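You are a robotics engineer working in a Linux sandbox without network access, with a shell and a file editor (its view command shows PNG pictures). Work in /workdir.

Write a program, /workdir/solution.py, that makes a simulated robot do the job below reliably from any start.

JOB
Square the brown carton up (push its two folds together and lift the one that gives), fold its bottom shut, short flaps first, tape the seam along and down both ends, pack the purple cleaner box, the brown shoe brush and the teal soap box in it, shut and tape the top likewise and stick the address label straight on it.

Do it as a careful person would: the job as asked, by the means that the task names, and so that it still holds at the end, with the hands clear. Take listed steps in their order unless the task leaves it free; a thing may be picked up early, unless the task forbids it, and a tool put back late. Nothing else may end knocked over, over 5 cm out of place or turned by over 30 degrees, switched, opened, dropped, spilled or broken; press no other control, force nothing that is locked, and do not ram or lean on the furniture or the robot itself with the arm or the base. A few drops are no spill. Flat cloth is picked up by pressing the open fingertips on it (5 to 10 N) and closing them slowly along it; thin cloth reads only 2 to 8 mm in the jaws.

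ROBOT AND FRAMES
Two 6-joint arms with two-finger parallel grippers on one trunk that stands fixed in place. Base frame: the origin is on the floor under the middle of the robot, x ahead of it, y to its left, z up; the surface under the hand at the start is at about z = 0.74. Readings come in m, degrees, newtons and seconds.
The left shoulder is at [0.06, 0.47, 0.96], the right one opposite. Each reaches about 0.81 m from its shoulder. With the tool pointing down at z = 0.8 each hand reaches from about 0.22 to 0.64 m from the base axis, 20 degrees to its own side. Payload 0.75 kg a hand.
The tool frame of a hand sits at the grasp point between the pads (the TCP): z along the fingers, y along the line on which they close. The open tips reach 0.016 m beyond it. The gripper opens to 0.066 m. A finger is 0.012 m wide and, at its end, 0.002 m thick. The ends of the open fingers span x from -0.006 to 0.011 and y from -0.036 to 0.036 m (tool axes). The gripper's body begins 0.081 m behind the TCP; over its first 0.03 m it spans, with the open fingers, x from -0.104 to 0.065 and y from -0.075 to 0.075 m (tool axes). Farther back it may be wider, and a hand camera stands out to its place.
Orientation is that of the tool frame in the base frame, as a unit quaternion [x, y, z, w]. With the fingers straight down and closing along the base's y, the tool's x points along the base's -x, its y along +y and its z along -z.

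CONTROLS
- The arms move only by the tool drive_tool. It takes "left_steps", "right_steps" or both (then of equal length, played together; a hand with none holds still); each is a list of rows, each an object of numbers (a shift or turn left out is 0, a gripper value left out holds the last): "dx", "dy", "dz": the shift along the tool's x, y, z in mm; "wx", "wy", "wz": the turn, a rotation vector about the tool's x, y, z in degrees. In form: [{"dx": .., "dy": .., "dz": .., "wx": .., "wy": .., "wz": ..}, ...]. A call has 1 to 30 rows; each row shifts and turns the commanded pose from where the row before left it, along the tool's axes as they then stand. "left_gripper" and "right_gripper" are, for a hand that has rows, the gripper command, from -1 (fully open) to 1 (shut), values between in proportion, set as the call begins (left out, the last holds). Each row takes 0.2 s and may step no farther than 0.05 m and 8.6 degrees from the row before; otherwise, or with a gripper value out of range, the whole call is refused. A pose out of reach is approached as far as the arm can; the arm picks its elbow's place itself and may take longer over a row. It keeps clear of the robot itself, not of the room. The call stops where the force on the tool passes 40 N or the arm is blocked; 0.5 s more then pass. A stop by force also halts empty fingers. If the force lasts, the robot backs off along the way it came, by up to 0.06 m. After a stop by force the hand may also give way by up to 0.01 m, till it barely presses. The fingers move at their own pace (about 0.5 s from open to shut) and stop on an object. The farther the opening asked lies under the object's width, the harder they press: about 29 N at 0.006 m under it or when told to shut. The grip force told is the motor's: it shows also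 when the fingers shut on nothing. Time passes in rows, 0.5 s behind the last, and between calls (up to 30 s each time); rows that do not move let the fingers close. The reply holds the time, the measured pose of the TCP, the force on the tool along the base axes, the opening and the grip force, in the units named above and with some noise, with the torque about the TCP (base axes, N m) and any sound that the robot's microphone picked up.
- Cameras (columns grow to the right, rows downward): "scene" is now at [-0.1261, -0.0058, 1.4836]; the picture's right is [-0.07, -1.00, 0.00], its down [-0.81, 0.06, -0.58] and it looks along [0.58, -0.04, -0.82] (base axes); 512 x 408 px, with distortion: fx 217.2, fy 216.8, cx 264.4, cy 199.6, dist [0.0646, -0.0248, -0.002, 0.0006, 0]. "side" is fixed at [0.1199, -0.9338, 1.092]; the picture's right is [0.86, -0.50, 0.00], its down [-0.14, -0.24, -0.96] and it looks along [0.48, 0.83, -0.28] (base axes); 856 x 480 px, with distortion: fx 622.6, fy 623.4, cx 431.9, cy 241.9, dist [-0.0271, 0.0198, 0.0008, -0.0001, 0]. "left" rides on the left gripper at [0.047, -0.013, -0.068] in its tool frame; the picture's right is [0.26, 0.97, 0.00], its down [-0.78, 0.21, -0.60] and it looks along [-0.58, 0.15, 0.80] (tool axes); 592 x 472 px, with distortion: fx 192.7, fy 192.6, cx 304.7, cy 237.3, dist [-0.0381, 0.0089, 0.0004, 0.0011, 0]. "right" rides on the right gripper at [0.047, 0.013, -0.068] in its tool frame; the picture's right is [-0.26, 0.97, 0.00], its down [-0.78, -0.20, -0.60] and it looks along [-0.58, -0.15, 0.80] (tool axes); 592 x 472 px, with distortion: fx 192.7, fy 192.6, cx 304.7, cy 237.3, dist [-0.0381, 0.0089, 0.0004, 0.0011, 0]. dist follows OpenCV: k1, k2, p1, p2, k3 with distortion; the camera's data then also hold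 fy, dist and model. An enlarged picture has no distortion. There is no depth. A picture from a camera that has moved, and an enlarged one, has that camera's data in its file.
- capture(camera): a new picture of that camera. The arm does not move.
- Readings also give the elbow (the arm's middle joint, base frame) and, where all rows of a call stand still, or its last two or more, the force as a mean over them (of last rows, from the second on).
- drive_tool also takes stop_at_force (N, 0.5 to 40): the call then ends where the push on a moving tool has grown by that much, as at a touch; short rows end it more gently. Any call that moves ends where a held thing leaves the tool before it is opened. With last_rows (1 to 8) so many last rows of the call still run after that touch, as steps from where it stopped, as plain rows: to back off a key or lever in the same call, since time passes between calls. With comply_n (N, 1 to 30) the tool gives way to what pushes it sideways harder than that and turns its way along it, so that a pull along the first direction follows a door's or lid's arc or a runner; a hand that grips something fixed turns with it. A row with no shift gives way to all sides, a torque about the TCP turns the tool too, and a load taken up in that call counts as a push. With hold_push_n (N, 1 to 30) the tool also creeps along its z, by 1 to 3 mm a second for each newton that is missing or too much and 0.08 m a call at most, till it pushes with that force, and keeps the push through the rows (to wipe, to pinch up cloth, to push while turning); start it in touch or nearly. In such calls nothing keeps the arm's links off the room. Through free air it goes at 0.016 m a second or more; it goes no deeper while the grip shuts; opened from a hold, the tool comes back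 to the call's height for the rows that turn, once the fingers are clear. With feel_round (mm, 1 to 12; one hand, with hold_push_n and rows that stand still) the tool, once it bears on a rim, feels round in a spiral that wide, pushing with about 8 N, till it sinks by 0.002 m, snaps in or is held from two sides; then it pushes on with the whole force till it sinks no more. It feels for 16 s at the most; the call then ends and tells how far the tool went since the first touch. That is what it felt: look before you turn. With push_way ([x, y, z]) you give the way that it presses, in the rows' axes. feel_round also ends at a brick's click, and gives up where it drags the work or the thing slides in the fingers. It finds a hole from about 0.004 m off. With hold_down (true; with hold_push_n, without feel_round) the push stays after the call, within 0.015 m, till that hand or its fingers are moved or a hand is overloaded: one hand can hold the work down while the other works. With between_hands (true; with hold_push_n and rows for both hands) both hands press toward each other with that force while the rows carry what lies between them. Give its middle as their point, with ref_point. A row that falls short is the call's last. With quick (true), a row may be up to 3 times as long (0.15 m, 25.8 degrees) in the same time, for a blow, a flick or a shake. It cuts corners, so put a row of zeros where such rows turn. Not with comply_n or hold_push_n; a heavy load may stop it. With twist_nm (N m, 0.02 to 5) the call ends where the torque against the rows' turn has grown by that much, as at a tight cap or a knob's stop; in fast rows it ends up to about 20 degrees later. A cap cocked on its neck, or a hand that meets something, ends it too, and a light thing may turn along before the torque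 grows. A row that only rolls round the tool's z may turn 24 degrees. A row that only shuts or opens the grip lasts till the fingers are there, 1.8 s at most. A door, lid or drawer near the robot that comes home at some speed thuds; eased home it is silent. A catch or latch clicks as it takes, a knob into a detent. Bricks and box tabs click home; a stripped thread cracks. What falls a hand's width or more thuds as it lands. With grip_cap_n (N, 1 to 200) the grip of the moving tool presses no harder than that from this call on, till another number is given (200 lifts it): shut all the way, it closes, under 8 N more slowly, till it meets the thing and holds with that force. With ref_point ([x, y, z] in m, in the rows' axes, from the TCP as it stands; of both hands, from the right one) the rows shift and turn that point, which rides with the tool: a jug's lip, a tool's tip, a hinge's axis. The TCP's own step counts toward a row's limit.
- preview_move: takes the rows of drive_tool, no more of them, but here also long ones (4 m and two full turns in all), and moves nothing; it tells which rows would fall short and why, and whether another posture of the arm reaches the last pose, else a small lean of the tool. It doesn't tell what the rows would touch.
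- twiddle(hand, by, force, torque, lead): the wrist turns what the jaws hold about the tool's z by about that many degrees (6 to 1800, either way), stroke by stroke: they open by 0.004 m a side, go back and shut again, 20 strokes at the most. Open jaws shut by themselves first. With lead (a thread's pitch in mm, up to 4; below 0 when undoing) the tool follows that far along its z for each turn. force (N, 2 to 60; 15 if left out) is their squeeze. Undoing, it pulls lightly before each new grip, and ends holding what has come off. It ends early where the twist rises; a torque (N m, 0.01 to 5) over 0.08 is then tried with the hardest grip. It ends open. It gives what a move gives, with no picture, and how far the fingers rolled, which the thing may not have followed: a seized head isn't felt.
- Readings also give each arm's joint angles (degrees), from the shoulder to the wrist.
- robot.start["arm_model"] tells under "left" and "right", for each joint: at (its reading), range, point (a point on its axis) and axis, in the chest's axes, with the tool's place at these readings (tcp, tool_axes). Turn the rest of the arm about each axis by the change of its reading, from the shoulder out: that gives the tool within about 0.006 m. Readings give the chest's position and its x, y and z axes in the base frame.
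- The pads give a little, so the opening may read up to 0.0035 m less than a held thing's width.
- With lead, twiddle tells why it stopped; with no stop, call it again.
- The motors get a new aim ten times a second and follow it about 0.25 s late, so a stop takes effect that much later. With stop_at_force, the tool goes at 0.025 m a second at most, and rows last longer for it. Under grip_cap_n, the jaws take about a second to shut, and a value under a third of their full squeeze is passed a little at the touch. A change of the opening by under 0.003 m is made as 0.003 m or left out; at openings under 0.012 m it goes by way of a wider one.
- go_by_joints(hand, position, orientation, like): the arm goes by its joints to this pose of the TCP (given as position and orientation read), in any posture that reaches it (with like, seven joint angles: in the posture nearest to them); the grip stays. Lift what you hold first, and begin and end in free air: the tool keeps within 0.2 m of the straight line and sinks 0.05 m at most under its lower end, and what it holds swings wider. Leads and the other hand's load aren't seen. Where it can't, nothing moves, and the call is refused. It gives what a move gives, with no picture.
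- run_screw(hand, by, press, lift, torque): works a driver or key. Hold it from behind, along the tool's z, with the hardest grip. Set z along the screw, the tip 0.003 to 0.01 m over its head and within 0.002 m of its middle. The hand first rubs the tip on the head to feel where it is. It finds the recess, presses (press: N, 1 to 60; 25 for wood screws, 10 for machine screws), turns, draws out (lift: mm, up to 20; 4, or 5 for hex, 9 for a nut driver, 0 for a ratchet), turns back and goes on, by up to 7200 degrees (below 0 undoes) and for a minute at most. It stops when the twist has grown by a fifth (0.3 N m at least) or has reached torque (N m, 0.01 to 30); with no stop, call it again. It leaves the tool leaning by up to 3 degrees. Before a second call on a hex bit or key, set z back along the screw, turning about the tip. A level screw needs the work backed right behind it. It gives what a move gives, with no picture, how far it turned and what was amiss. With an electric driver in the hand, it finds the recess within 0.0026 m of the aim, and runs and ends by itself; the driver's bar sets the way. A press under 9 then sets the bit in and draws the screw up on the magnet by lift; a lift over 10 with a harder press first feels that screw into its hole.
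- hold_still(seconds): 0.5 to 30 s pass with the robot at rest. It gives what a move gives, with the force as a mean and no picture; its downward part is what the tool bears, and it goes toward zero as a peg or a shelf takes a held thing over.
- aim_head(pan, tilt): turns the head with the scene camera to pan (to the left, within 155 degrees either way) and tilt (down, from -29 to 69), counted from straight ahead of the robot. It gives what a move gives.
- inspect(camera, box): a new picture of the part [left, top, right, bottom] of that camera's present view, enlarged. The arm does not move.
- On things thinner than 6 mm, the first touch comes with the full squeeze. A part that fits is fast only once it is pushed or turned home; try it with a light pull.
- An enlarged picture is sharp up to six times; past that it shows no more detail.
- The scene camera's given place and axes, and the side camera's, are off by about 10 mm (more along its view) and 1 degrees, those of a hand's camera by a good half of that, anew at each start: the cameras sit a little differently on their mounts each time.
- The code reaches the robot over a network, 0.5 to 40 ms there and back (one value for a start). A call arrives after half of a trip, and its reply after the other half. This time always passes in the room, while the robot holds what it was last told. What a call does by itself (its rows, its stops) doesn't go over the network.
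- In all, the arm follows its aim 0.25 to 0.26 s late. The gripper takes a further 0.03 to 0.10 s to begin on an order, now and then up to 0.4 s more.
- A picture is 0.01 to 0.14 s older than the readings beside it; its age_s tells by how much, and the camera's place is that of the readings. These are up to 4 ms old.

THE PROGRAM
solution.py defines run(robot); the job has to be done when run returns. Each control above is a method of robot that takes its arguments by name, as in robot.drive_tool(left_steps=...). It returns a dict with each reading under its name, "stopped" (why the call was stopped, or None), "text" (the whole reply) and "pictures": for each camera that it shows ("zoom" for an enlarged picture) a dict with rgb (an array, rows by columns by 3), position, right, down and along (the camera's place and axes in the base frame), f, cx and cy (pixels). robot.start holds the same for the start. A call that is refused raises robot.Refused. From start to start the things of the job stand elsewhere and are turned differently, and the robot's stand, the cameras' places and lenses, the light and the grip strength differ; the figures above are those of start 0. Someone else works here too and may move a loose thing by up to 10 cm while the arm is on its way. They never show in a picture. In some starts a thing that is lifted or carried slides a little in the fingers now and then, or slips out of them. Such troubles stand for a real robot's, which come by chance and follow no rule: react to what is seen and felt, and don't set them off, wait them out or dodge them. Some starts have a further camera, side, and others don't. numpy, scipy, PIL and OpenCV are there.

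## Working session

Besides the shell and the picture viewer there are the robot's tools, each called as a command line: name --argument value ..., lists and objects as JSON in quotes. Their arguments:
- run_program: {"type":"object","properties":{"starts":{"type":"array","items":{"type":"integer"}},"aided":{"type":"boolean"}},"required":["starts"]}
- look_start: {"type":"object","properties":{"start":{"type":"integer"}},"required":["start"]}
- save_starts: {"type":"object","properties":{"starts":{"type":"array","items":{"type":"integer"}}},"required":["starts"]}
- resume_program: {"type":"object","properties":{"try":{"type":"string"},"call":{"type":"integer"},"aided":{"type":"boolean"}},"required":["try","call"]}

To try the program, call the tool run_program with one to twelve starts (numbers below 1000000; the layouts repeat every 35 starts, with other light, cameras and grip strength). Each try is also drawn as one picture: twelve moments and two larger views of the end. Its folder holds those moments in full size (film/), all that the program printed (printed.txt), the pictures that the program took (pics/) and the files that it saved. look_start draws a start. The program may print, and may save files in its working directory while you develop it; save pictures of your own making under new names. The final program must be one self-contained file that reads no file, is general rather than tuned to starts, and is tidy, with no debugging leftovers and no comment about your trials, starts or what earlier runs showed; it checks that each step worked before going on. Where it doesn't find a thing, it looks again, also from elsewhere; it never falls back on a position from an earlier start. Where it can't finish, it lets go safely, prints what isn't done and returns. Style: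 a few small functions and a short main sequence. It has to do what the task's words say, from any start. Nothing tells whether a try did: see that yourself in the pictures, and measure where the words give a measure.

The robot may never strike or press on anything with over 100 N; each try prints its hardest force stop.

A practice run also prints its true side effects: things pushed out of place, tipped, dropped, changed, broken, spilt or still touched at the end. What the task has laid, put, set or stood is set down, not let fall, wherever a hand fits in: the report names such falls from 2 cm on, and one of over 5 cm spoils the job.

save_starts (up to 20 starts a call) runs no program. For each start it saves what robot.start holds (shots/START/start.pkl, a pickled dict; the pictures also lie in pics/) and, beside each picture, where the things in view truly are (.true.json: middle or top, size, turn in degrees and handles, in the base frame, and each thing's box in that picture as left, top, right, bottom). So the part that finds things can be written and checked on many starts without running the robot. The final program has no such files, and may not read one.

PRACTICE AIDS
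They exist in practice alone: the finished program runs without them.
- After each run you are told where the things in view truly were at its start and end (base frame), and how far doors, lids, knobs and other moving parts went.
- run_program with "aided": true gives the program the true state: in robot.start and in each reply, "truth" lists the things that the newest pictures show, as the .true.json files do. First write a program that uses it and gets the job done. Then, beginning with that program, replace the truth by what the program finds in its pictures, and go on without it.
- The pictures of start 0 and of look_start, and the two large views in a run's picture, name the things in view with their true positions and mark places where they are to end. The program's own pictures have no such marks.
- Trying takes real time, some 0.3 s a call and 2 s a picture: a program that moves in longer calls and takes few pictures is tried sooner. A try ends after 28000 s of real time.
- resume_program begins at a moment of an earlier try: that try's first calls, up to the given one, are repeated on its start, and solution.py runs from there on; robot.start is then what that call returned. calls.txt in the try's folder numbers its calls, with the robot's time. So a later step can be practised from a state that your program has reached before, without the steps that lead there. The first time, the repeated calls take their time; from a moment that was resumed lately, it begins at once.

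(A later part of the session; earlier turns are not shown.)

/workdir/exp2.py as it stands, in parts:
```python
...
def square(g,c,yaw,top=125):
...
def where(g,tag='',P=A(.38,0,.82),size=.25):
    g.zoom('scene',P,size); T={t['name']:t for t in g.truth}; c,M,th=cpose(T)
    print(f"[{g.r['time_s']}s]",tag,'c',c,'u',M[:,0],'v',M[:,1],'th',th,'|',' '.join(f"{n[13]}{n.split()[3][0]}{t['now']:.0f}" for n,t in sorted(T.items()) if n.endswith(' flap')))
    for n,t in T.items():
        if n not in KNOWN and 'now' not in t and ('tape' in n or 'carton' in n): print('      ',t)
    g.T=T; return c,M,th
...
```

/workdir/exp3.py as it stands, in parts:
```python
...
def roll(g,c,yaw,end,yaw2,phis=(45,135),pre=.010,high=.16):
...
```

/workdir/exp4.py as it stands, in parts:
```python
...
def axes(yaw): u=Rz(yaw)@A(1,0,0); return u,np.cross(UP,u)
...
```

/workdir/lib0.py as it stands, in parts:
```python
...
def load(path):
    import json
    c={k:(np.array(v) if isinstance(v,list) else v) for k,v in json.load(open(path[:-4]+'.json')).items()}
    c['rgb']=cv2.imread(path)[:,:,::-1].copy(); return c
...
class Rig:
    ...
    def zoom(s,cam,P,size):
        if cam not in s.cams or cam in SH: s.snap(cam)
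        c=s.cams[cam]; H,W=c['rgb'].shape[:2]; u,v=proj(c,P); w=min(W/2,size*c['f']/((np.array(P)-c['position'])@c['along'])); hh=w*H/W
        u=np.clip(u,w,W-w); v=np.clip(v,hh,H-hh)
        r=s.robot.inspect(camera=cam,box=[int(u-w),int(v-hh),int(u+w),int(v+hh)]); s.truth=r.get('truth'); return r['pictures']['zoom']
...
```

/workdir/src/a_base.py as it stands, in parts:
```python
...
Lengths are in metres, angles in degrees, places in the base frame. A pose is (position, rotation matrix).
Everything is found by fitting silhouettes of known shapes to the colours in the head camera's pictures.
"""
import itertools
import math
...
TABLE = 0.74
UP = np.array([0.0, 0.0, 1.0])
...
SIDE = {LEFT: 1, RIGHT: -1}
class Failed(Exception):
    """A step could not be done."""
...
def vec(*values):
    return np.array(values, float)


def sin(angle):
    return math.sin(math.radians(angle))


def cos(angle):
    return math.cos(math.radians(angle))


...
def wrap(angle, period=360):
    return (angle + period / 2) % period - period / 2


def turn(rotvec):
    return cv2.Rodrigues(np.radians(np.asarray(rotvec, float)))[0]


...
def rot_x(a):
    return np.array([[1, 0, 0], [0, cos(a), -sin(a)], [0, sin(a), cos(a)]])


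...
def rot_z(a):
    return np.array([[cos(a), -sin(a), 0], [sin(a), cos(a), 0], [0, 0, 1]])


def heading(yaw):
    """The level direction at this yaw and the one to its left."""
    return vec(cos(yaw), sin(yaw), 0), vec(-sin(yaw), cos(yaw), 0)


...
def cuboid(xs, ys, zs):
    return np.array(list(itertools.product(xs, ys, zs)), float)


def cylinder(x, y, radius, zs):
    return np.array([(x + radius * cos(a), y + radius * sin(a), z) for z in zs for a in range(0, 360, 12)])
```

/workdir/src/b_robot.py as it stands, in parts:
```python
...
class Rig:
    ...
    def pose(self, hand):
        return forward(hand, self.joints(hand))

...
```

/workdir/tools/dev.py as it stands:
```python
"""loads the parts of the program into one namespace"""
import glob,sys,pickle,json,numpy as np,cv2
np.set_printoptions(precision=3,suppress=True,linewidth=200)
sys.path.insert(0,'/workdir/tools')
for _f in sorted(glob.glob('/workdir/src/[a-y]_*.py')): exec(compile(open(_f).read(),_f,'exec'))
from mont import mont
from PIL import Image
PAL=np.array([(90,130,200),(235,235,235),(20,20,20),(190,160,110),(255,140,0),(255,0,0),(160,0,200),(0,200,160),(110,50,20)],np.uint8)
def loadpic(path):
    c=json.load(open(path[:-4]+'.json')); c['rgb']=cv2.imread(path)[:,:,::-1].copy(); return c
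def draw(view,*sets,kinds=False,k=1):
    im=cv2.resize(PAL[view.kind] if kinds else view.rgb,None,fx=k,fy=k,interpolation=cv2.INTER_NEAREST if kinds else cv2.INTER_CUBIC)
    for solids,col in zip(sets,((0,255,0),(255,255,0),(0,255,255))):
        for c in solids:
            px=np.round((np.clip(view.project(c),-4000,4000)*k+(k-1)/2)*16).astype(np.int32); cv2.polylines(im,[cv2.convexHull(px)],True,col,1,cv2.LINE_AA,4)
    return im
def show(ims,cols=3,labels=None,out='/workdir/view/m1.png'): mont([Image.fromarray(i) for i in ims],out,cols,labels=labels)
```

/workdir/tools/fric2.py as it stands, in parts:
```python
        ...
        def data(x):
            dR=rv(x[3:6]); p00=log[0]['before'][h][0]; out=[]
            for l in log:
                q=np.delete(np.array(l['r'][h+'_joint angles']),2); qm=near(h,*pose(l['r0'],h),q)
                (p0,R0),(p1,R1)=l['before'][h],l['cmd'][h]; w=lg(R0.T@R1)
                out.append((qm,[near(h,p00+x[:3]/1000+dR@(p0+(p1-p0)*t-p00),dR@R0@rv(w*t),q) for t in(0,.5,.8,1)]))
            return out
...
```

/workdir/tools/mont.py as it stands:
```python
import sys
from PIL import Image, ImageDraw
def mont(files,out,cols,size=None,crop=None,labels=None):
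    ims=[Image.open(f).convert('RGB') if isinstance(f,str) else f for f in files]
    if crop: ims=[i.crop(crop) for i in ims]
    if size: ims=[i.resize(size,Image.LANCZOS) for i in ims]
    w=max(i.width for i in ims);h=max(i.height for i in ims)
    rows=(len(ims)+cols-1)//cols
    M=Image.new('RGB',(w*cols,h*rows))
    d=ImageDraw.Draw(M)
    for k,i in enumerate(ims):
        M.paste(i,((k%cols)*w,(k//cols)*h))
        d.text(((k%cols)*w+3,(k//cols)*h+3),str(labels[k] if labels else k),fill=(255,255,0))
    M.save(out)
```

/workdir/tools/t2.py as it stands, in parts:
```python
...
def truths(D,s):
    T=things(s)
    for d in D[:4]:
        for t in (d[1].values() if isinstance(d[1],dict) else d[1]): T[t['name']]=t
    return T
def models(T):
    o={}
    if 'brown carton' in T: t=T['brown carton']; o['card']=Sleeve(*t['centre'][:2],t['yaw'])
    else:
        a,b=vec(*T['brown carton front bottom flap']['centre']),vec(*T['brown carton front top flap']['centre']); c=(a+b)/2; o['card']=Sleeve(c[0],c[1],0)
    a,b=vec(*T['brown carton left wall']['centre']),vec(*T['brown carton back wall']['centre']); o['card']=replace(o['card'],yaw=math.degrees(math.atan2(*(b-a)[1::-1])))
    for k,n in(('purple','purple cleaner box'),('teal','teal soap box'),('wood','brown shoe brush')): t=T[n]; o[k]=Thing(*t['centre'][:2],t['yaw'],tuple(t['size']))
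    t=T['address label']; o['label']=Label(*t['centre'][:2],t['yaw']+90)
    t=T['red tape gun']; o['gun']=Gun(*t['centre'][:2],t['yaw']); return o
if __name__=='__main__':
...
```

```bash
cd /workdir; cat > src/c_view.py <<'E'


# ------------------------------------------------------------------ pictures

MAT, PALE, DARK, CARD, TAPE, RED, PURPLE, TEAL, WOOD = range(9)
HUES = {MAT: (-.15, .155), PALE: (0, .02), CARD: (.195, -.305), TAPE: (.42, -.72), RED: (1.0, -.05),
        PURPLE: (.1, .52), TEAL: (-.62, .06), WOOD: (.31, -.13)}    # log(red/green), log(blue/green)
WHITE_OVER_MAT = vec(1.77, 1.52, 1.30)


def white_of(rgb, otherwise):
    """How a white surface shows in this picture, judged by the blue mat."""
    r, g, b = cv2.blur(rgb, (5, 5)).reshape(-1, 3).T.astype(float)
    blue = (b > r * 1.17) & (b > g * 1.03) & (g > r * 1.06) & (g < r * 1.45) & (b > 85)
    if blue.mean() < .03:
        return otherwise
    return np.median(np.stack([r, g, b], 1)[blue], 0) * WHITE_OVER_MAT


def disc(radius):
    return cv2.getStructuringElement(cv2.MORPH_ELLIPSE, (2 * max(1, round(radius)) + 1,) * 2)


class View:
    """A picture with its camera and the kind of colour of each pixel."""

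    def __init__(self, picture, white=vec(220, 220, 220)):
        self.rgb = picture["rgb"]
        self.origin = vec(*picture["position"])
        self.axes = np.column_stack([picture[k] for k in ("right", "down", "along")])
        self.focal = vec(picture["f"], picture.get("fy", picture["f"]))
        self.centre = vec(picture["cx"], picture["cy"])
        self.size = vec(*self.rgb.shape[1::-1])
        if picture.get("dist") is not None:
            K = np.array([[self.focal[0], 0, self.centre[0]], [0, self.focal[1], self.centre[1]], [0, 0, 1]])
            self.rgb = cv2.undistort(self.rgb, K, vec(*picture["dist"]))
        self.white = white_of(self.rgb, white)
        colour = (cv2.GaussianBlur(self.rgb.astype(np.float32), (0, 0), .9) + 2) / self.white
        self.light = colour.mean(2)
        hue = np.log(colour[..., ::2] / colour[..., 1:2])
        away = [((hue - h) ** 2).sum(2) for h in HUES.values()]
        self.kind = np.array(list(HUES))[np.argmin(away, 0)]
        self.kind[(self.kind == WOOD) & (self.light > .45)] = CARD
        for kind, least in ((PALE, .52), (MAT, .34)):
            self.kind[(self.kind == kind) & (self.light < least)] = DARK
        self.kind[self.light < .08] = DARK

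    def corrected(self, fix):
        """This view with its camera shifted by fix[:3] and turned by fix[3:]."""
        view = copy.copy(self)
        view.origin, view.axes = self.origin + fix[:3], turn(fix[3:]) @ self.axes
        return view

    def project(self, points):
        seen = (points - self.origin) @ self.axes
        return seen[..., :2] / np.maximum(seen[..., 2:], .005) * self.focal + self.centre

    def scale(self, point):
        """Pixels to the metre at this point."""
        return self.focal[0] / max((point - self.origin) @ self.axes[:, 2], .03)

    def on_level(self, pixel, z):
        ray = self.axes @ np.append((pixel - self.centre) / self.focal, 1)
        return self.origin + ray * (z - self.origin[2]) / ray[2]

    def sample(self, image, points):
        columns, rows = np.clip(np.round(self.project(points)), 0, self.size - 1).astype(int).T
        return image[rows, columns].T

    def votes(self, pro, contra, fill=0):
        """+1 where the colour speaks for a thing, -1 where against it, 0 where it may be hidden."""
        yes = np.isin(self.kind, pro).astype(np.uint8)
        yes = cv2.morphologyEx(yes, cv2.MORPH_CLOSE, disc(fill)) if fill else yes
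        return np.where(yes, 1, -1 * np.isin(self.kind, contra)).astype(np.float32)

    def outline(self, solids):
        """The silhouette of some convex solids, each given by its corners."""
        mask = np.zeros(self.kind.shape, np.uint8)
        for corners in solids:
            pixels = np.round(np.clip(self.project(corners), -4000, 4000) * 16).astype(np.int32)
            cv2.fillConvexPoly(mask, cv2.convexHull(pixels), 1, cv2.LINE_8, 4)
        return mask

    def score(self, votes, solids):
        return cv2.sumElems(votes * self.outline(solids))[0]


def climb(score, start, steps, rounds=5):
    """Pattern search for the highest score, with steps that halve from round to round."""
    x, best, steps = vec(*start), score(vec(*start)), np.diag(vec(*steps))
    for _ in range(rounds):
        for _ in range(20):
            before = x
            for step in steps:
                for sign in (1, -1):
                    value = score(x + sign * step)
                    if value > best:
                        x, best = x + sign * step, value
                        break
            if x is before:
                break
            stride = x - before
            while (value := score(x + stride)) > best:
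                x, best = x + stride, value
        steps = steps / 2
    return x


def best_shift(votes, template, reach):
    """The shift in pixels, up to reach, at which the template gathers the most votes, and their sum."""
    left, top, width, height = cv2.boundingRect((template != 0).astype(np.uint8))
    if not width:
        return vec(0, 0), 0
    reach = int(reach)
    area = np.pad(votes, reach)[top:top + height + 2 * reach, left:left + width + 2 * reach]
    match = cv2.matchTemplate(area, template[top:top + height, left:left + width].astype(np.float32), cv2.TM_CCORR)
    _, best, _, at = cv2.minMaxLoc(match)
    return vec(*at) - reach, best
E
sed -i 's/^import itertools/import copy\nimport itertools/' src/a_base.py
cat > src/d_things.py <<'E'


# ------------------------------------------------------------------ the things and their shapes

HALF_LENGTH, HALF_WIDTH, FLAP, CARD_THICKNESS = .110, .075, .075, .004
SHORT_HINGE, LONG_HINGE = .042, .046        # from the middle of the walls' height
HALF_TUBE = LONG_HINGE + FLAP


@dataclass(frozen=True)
class Thing:
    """Something on the table: the middle of its footprint, its yaw, its size and its colours."""
    x: float
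    y: float
    yaw: float
    size: tuple = (0, 0, 0)
    colours: tuple = ()
    name: str = ""
    yaws = range(-90, 90, 15)               # the ways it may be turned
    loose = ()                              # what else about it can change

    def at(self, along=0.0, across=0.0, z=TABLE):
        u, w = heading(self.yaw)
        return vec(self.x, self.y, z) + u * along + w * across

    def place(self, points):
        return points @ rot_z(self.yaw).T + self.at()

    def moved(self, by):
        return replace(self, x=self.x + by[0], y=self.y + by[1])

    def toward(self, other, part):
        return replace(self.moved((other.at() - self.at()) * part), yaw=self.yaw + (other.yaw - self.yaw) * part)

    def solids(self):
        length, width, height = self.size
        return [self.place(cuboid((-length / 2, length / 2), (-width / 2, width / 2), (0, height)))]

    def points(self):
        """Points all over the block that it takes up."""
        sides = [np.linspace(-side / 2, side / 2, 2 + int(side / .012)) for side in self.size]
        return self.place(cuboid(*sides) + UP * self.size[2] / 2)

    def distance(self, points):
        """How far the nearest of these points is from its footprint; below 0 inside."""
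        out = np.abs((points - self.at()) @ rot_z(self.yaw))[:, :2] - vec(*self.size[:2]) / 2
        return (np.linalg.norm(np.maximum(out, 0), axis=1) + np.minimum(out.max(1), 0)).min(initial=1.0)


def tube(shear, upper, lower):
    """The carton's walls and flaps round its middle, z along its opening. Flaps: near, far, left, right."""
    u, across = vec(1, 0, 0), vec(cos(shear), sin(shear), 0)
    end_out, side_out = vec(sin(shear), -cos(shear), 0), vec(0, 1, 0)
    walls = [(-u * HALF_LENGTH, across * HALF_WIDTH, -end_out, SHORT_HINGE),
             (u * HALF_LENGTH, across * HALF_WIDTH, end_out, SHORT_HINGE),
             (across * HALF_WIDTH, u * HALF_LENGTH, side_out, LONG_HINGE),
             (-across * HALF_WIDTH, u * HALF_LENGTH, -side_out, LONG_HINGE)]
    half, solids = CARD_THICKNESS / 2, []
    for (inner, span, out, hinge), *angles in zip(walls, upper, lower):
        middle = inner + out * half
        solids.append(middle + CORNERS @ [span, out * half, UP * hinge])
        for end, angle in zip((UP, -UP), angles):
            way, normal = end * cos(angle) - out * sin(angle), end * sin(angle) + out * cos(angle)
            solids.append(middle + end * hinge + way * FLAP / 2 + CORNERS @ [span * .985, normal * half, way * FLAP / 2])
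    return solids


@dataclass(frozen=True)
class Sleeve(Thing):
    """The carton lying on its front wall, placed by that wall; shear is 2 when flat and 90 when square."""
    colours: tuple = (CARD,)
    name: str = "carton"
    shear: float = 2.0
    yaws = range(-140, -39, 10)

    @property
    def loose(self):
        return ("shear",) if self.shear > 2 else ()

    def solids(self):
        middle = vec(HALF_WIDTH * cos(self.shear), 0, CARD_THICKNESS + HALF_WIDTH * sin(self.shear))
        return [self.place(s @ rot_x(90).T + middle) for s in tube(self.shear, (0,) * 4, (0,) * 4)]

    def flat(self):
        """The block that it takes up when flat."""
        return Thing(*self.at(HALF_WIDTH)[:2], self.yaw, (2 * (HALF_LENGTH + HALF_WIDTH), 2 * HALF_TUBE, .013))


@dataclass(frozen=True)
class Box(Thing):
    """The carton with an end up: on its open top flaps (legs), or on its shut bottom. Flaps fold in up to 90."""
    size: tuple = (.228, .158, .096)
    colours: tuple = (CARD, TAPE)
    name: str = "carton"
    legs: bool = True
    near: float = 0.0
    far: float = 0.0
    left: float = 0.0
    right: float = 0.0
    yaws = range(-130, 50, 10)

    @property
    def loose(self):
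        return tuple(flap for flap in ("near", "far", "left", "right") if getattr(self, flap) < 80)

    @property
    def middle(self):
        return TABLE + LONG_HINGE + (FLAP if self.legs else .001)

    @property
    def top(self):
        return self.middle + LONG_HINGE + CARD_THICKNESS / 2

    def solids(self):
        parts = tube(90, (self.near, self.far, self.left, self.right), (0 if self.legs else 90,) * 4)
        return [self.place(s + UP * (self.middle - TABLE)) for s in parts]


GUN_HEIGHT = .029                           # of its middle plane, as it lies on its side
ROLLER = vec(.1415, -.0505, 0)              # gun axes: x to the nose, y to the roll's side, z out of the roll
GUN_GRIP = vec(-.05, -.0176, -.002)
HANDLE = cuboid((-.1535, -.025), (-.0286, -.0066), (-.018, .018))
ROLL = cylinder(.034, .0095, .053, (-.023, .025))
HUB = cylinder(.034, .0095, .037, (.026,))
NOSE = cylinder(*ROLLER[:2], .0125, (-.023, .025))


@dataclass(frozen=True)
class Gun(Thing):
    colours: tuple = (TAPE, RED)
    name: str = "tape gun"
    yaws = range(-180, 180, 12)

    def solids(self):
        return [self.place(part + UP * GUN_HEIGHT) for part in (HANDLE, ROLL)]

    def points(self):
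        handle = np.vstack(np.linspace(HANDLE[:4], HANDLE[4:], 12))
        return self.place(np.vstack([handle, ROLL, NOSE]) + UP * GUN_HEIGHT)


@dataclass(frozen=True)
class Label(Thing):
    size: tuple = (.09, .06, .075)          # its height is that at which it lies
    colours: tuple = (PALE,)
    name: str = "label"
    yaws = range(-50, 51, 10)

    def solids(self):
        return [super().solids()[0][1::2]]

    def with_feeder(self):
        """Points all over the label and the feeder that it sticks out of."""
        feeder = Thing(*self.at(.038)[:2], self.yaw, (.118, .12, .075))
        return np.vstack([self.points(), feeder.points()])


CLEANER = Thing(.4, .15, 0, (.135, .042, .042), (PURPLE,), "cleaner box")
BRUSH = Thing(.4, .15, 0, (.104, .04, .033), (WOOD,), "shoe brush")
SOAP = Thing(.4, .15, 0, (.07, .045, .028), (TEAL,), "soap box")


def hand_clearance(pose, width, points):
    """How far the nearest of these points is from the hand with this opening; below 0 inside."""
    x, y, z = ((points - pose[0]) @ pose[1]).T
    taper = np.clip((.016 - z) / .055, 0, 1)
    fingers = np.max([np.abs(x - .002) - .006 - .02 * taper, np.abs(y) - width / 2 - .002 - .023 * taper, z - .016], 0)
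    rail = np.max([np.abs(x) - .03, np.abs(y) - .075, z + .081, -.11 - z], 0)
    cameras = np.max([x - .062, -.11 - x, np.abs(y) - .03, z + .072, -.145 - z], 0)
    return np.min([fingers, rail, cameras], initial=1.0)
E
python - <<'E'
import re
p='/workdir/src/a_base.py'; s=open(p).read()
s=s.replace('''def cylinder(''','''CORNERS = cuboid((-1, 1), (-1, 1), (-1, 1))


def cylinder(''')
open(p,'w').write(s)
E
cat > src/e_eyes.py <<'E'


# ------------------------------------------------------------------ finding things

FINGER = {side: np.array([(x, side * y, z) for z, xs, ys in ((.016, (-.0013, .0087), (0,)),
                                                             (-.014, (-.012, .0137), (.002, .014)))
                          for x in xs for y in ys]) + vec(0, side * OPEN / 2, 0) for side in (1, -1)}


def middle_of(thing):
    corners = np.vstack(thing.solids())
    return (corners.min(0) + corners.max(0)) / 2


def votes_for(view, thing):
    contra = [kind for kind in (MAT, PALE, CARD) if kind not in thing.colours]
    return view.votes(thing.colours, contra, .004 * view.scale(middle_of(thing)))


def ringed(view, thing):
    """A template that is +1 on the thing's silhouette and -1 on a ring round it."""
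    mask = view.outline(thing.solids())
    return 2.0 * mask - cv2.dilate(mask, disc(min(.009 * view.scale(middle_of(thing)), 15)))


def fitted(view, guess):
    """The thing near this guess whose silhouette fits the picture best."""
    votes, names = votes_for(view, guess), ("x", "y", "yaw") + guess.loose
    start = vec(*(getattr(guess, name) for name in names))

    def thing(values):
        return replace(guess, **dict(zip(names, values.tolist())))

    def score(values):
        return view.score(votes, thing(values).solids()) - 3 * np.abs(values - start)[3:].sum()

    return thing(climb(score, start, (.006, .006, 3) + (8,) * len(guess.loose)))


def searched(view, guess, reach):
    """The best place and yaw for a thing within this distance of the guess."""
    votes, middle, found = votes_for(view, guess), middle_of(guess), []
    for yaw in guess.yaws:
        thing = replace(guess, yaw=yaw)
        shift, score = best_shift(votes, ringed(view, thing), min(reach * view.scale(middle), 400))
        found.append((score, thing.moved(view.on_level(view.project(middle) + shift, middle[2]) - middle)))
    best = [fitted(view, thing) for _, thing in sorted(found, key=lambda item: -item[0])[:2]]
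    return max(best, key=lambda thing: agreement(view, thing))


def agreement(view, thing):
    """1 where the picture shows just this silhouette, near 0 or below where it does not bear it out."""
    votes, template = votes_for(view, thing), ringed(view, thing)
    pixels = view.project(np.vstack(thing.solids()))
    inside, ring = votes[template > 0], votes[template < 0]
    if (pixels < 0).any() or (pixels > view.size).any() or not len(ring) or (inside > 0).mean() < .3:
        return -1.0
    return 1 - 4 * (inside < 0).sum() / (inside != 0).sum() - 1.5 * (ring > 0).mean()


def fingertips(view, pose, reach):
    """Those of the two open fingertips that show clearly: each one's place in the tool's frame, and its pixel."""
    votes = np.where(view.kind == DARK, 1, -1).astype(np.float32)
    tips = {side: FINGER[side][:2].mean(0) for side in FINGER}
    scale, templates = view.scale(pose[0]), {}
    for side, tip in tips.items():
        window = np.zeros(view.kind.shape, np.uint8)
        cv2.circle(window, np.int32(view.project(pose[0] + pose[1] @ tip)).tolist(), int(.015 * scale), 1, -1)
        templates[side] = window * (2.0 * view.outline([FINGER[side] @ pose[1].T + pose[0]]) - 1)
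    rough, _ = best_shift(votes, sum(templates.values()), reach * scale)
    found = []
    for side, template in templates.items():
        shift, score = best_shift(votes, np.roll(template, rough[::-1].astype(int), (0, 1)), .007 * scale)
        if score > .8 * np.abs(template).sum():
            found.append((tips[side], view.project(pose[0] + pose[1] @ tips[side]) + rough + shift))
    return found


class Eyes:
    """The head camera, held still, and the cameras on the hands."""

    def __init__(self, rig):
        self.rig, self.robot, self.fix = rig, rig.robot, np.zeros(6)
        self.mount = {hand: np.zeros(3) for hand in SIDE}       # errors of the hand cameras' places
        self.robot.aim_head(pan=0, tilt=52)
        self.whole = View(self.robot.capture(camera="scene")["pictures"]["scene"])

    def look(self, point, radius):
        """An enlarged picture of the surroundings of a point."""
        whole = self.whole
        half = whole.size * min(.5, radius * whole.scale(point) / whole.size[0])
        middle = np.clip(whole.project(point), half, whole.size - half)
        reply = self.robot.inspect(camera="scene", box=np.r_[middle - half, middle + half].astype(int).tolist())
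        return View(reply["pictures"]["zoom"], whole.white).corrected(self.fix)

    def from_hand(self, hand):
        reply = self.rig.reply = self.robot.capture(camera=hand)
        view, (p, R) = View(reply["pictures"][hand], self.whole.white), self.rig.pose(hand)
        read = Rotation.from_quat(reply[f"{hand}_orientation"]).as_matrix()
        view.origin = p + R @ (read.T @ (view.origin - reply[f"{hand}_position"]) + self.mount[hand])
        view.axes = R @ read.T @ view.axes
        return view

    def views(self, thing):
        """Pictures that may show a thing: a close one, a wide one, and what the hands see."""
        radius = np.ptp(np.vstack(thing.solids()), axis=0).max() * .65 + .11
        yield self.look(middle_of(thing), radius)
        yield self.look(middle_of(thing), .55)
        for hand in SIDE:
            yield self.from_hand(hand)

    def find(self, guess, reach=.3):
        """The thing as it is now; it is looked for where it was, then all round, then from the hands."""
        for number, view in enumerate(self.views(guess)):
            thing = fitted(view, guess)
            if agreement(view, thing) < .7:
                thing = max(thing, searched(view, guess, reach), key=lambda t: agreement(view, t))
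            if agreement(view, thing) > .45:
                closer = next(self.views(thing)) if number else view
                again = fitted(closer, thing)
                return again if agreement(closer, again) > .45 else thing
        raise Failed(f"the {guess.name} is not to be seen")
E
cd tools; cat > t5.py <<'E'
from dev import *
from t2 import truths,models
import time
FIX=pickle.load(open('fix.pkl','rb')); ims=[]
for s in (14,20,29,34):
    D=pickle.load(open(f'/workdir/runs/069_start{s}/data.pkl','rb')); o=models(truths(D,s)); P=[loadpic(f) for f in sorted(glob.glob(f'/workdir/runs/069_start{s}/pics/*zoom.png'))[:3]]
    V=[View(p).corrected(FIX[s]) for p in P]
    for k,g,i in(('purple',CLEANER,1),('teal',SOAP,0),('wood',BRUSH,0),('label',Label(.55,.1,0),0),('gun',Gun(.45,-.45,0),2),('card',Sleeve(.45,-.15,-90),1)):
        t0=time.time(); t=searched(V[i],g,.35); T=o[k]; print(s,k,'err mm',np.round((t.at()-T.at())[:2]*1000,1),'yaw %.1f'%wrap(t.yaw-T.yaw,180),'agree %.2f'%agreement(V[i],t),'%.1fs'%(time.time()-t0))
    ims+=[draw(v,kinds=True) for v in V[1:]]
show(ims,4)
E
python t5.py
```

```text
14 purple err mm [1.6 1.3] yaw 0.0 agree 0.77 0.1s
14 teal err mm [ 1.8 -0.4] yaw 3.1 agree 0.61 0.1s
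14 wood err mm [-11.4   1.6] yaw -0.4 agree 0.09 0.1s
14 label err mm [ 0.8 -1. ] yaw -1.0 agree 0.77 0.1s
14 gun err mm [3.8 0.3] yaw -2.8 agree 0.66 0.3s
14 card err mm [-0.3 -2.2] yaw -0.4 agree -1.00 0.2s
20 purple err mm [-0.3  0.6] yaw 0.1 agree 0.90 0.1s
20 teal err mm [0.8 0.5] yaw -1.6 agree 0.81 0.1s
20 wood err mm [-3.5 -0.3] yaw 4.9 agree 0.07 0.1s
20 label err mm [ 126.2 -119.9] yaw -16.8 agree -1.00 0.1s
20 gun err mm [ 2.  -1.7] yaw -1.6 agree 0.72 0.3s
20 card err mm [ 0.1 -1.8] yaw -0.0 agree -1.00 0.2s
29 purple err mm [-1.6 -1.8] yaw -0.5 agree 0.88 0.1s
29 teal err mm [-0.2  0.4] yaw -0.6 agree 0.83 0.1s
29 wood err mm [-3.  -3.1] yaw -1.4 agree 0.31 0.1s
29 label err mm [110.2 -95.1] yaw -0.2 agree 0.41 0.1s
29 gun err mm [-0.2  0.4] yaw -1.4 agree 0.61 0.3s
29 card err mm [ 0.6 -0.6] yaw -0.1 agree 0.94 0.2s
34 purple err mm [0.7 1.8] yaw 0.0 agree -1.00 0.1s
34 teal err mm [1.7 1. ] yaw 1.9 agree 0.89 0.1s
34 wood err mm [0.1 0. ] yaw 5.9 agree 0.02 0.1s
34 label err mm [124.6 109.6] yaw 3.2 agree 0.51 0.1s
34 gun err mm [ 4.9 -0.9] yaw -2.2 agree 0.54 0.3s
34 card err mm [ 0.3 -0.7] yaw 0.0 agree -1.00 0.2s
```

```bash
cd /workdir && ls
```

```text
__pycache__
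exp1.py
exp2.py
exp3.py
exp4.py
exp5.py
exp6.py
exp7.py
exp8.py
exp9.py
exp_gun.py
lib0.py
lib1.py
pics
runs
shots
solution.py
src
start0
tools
view
```

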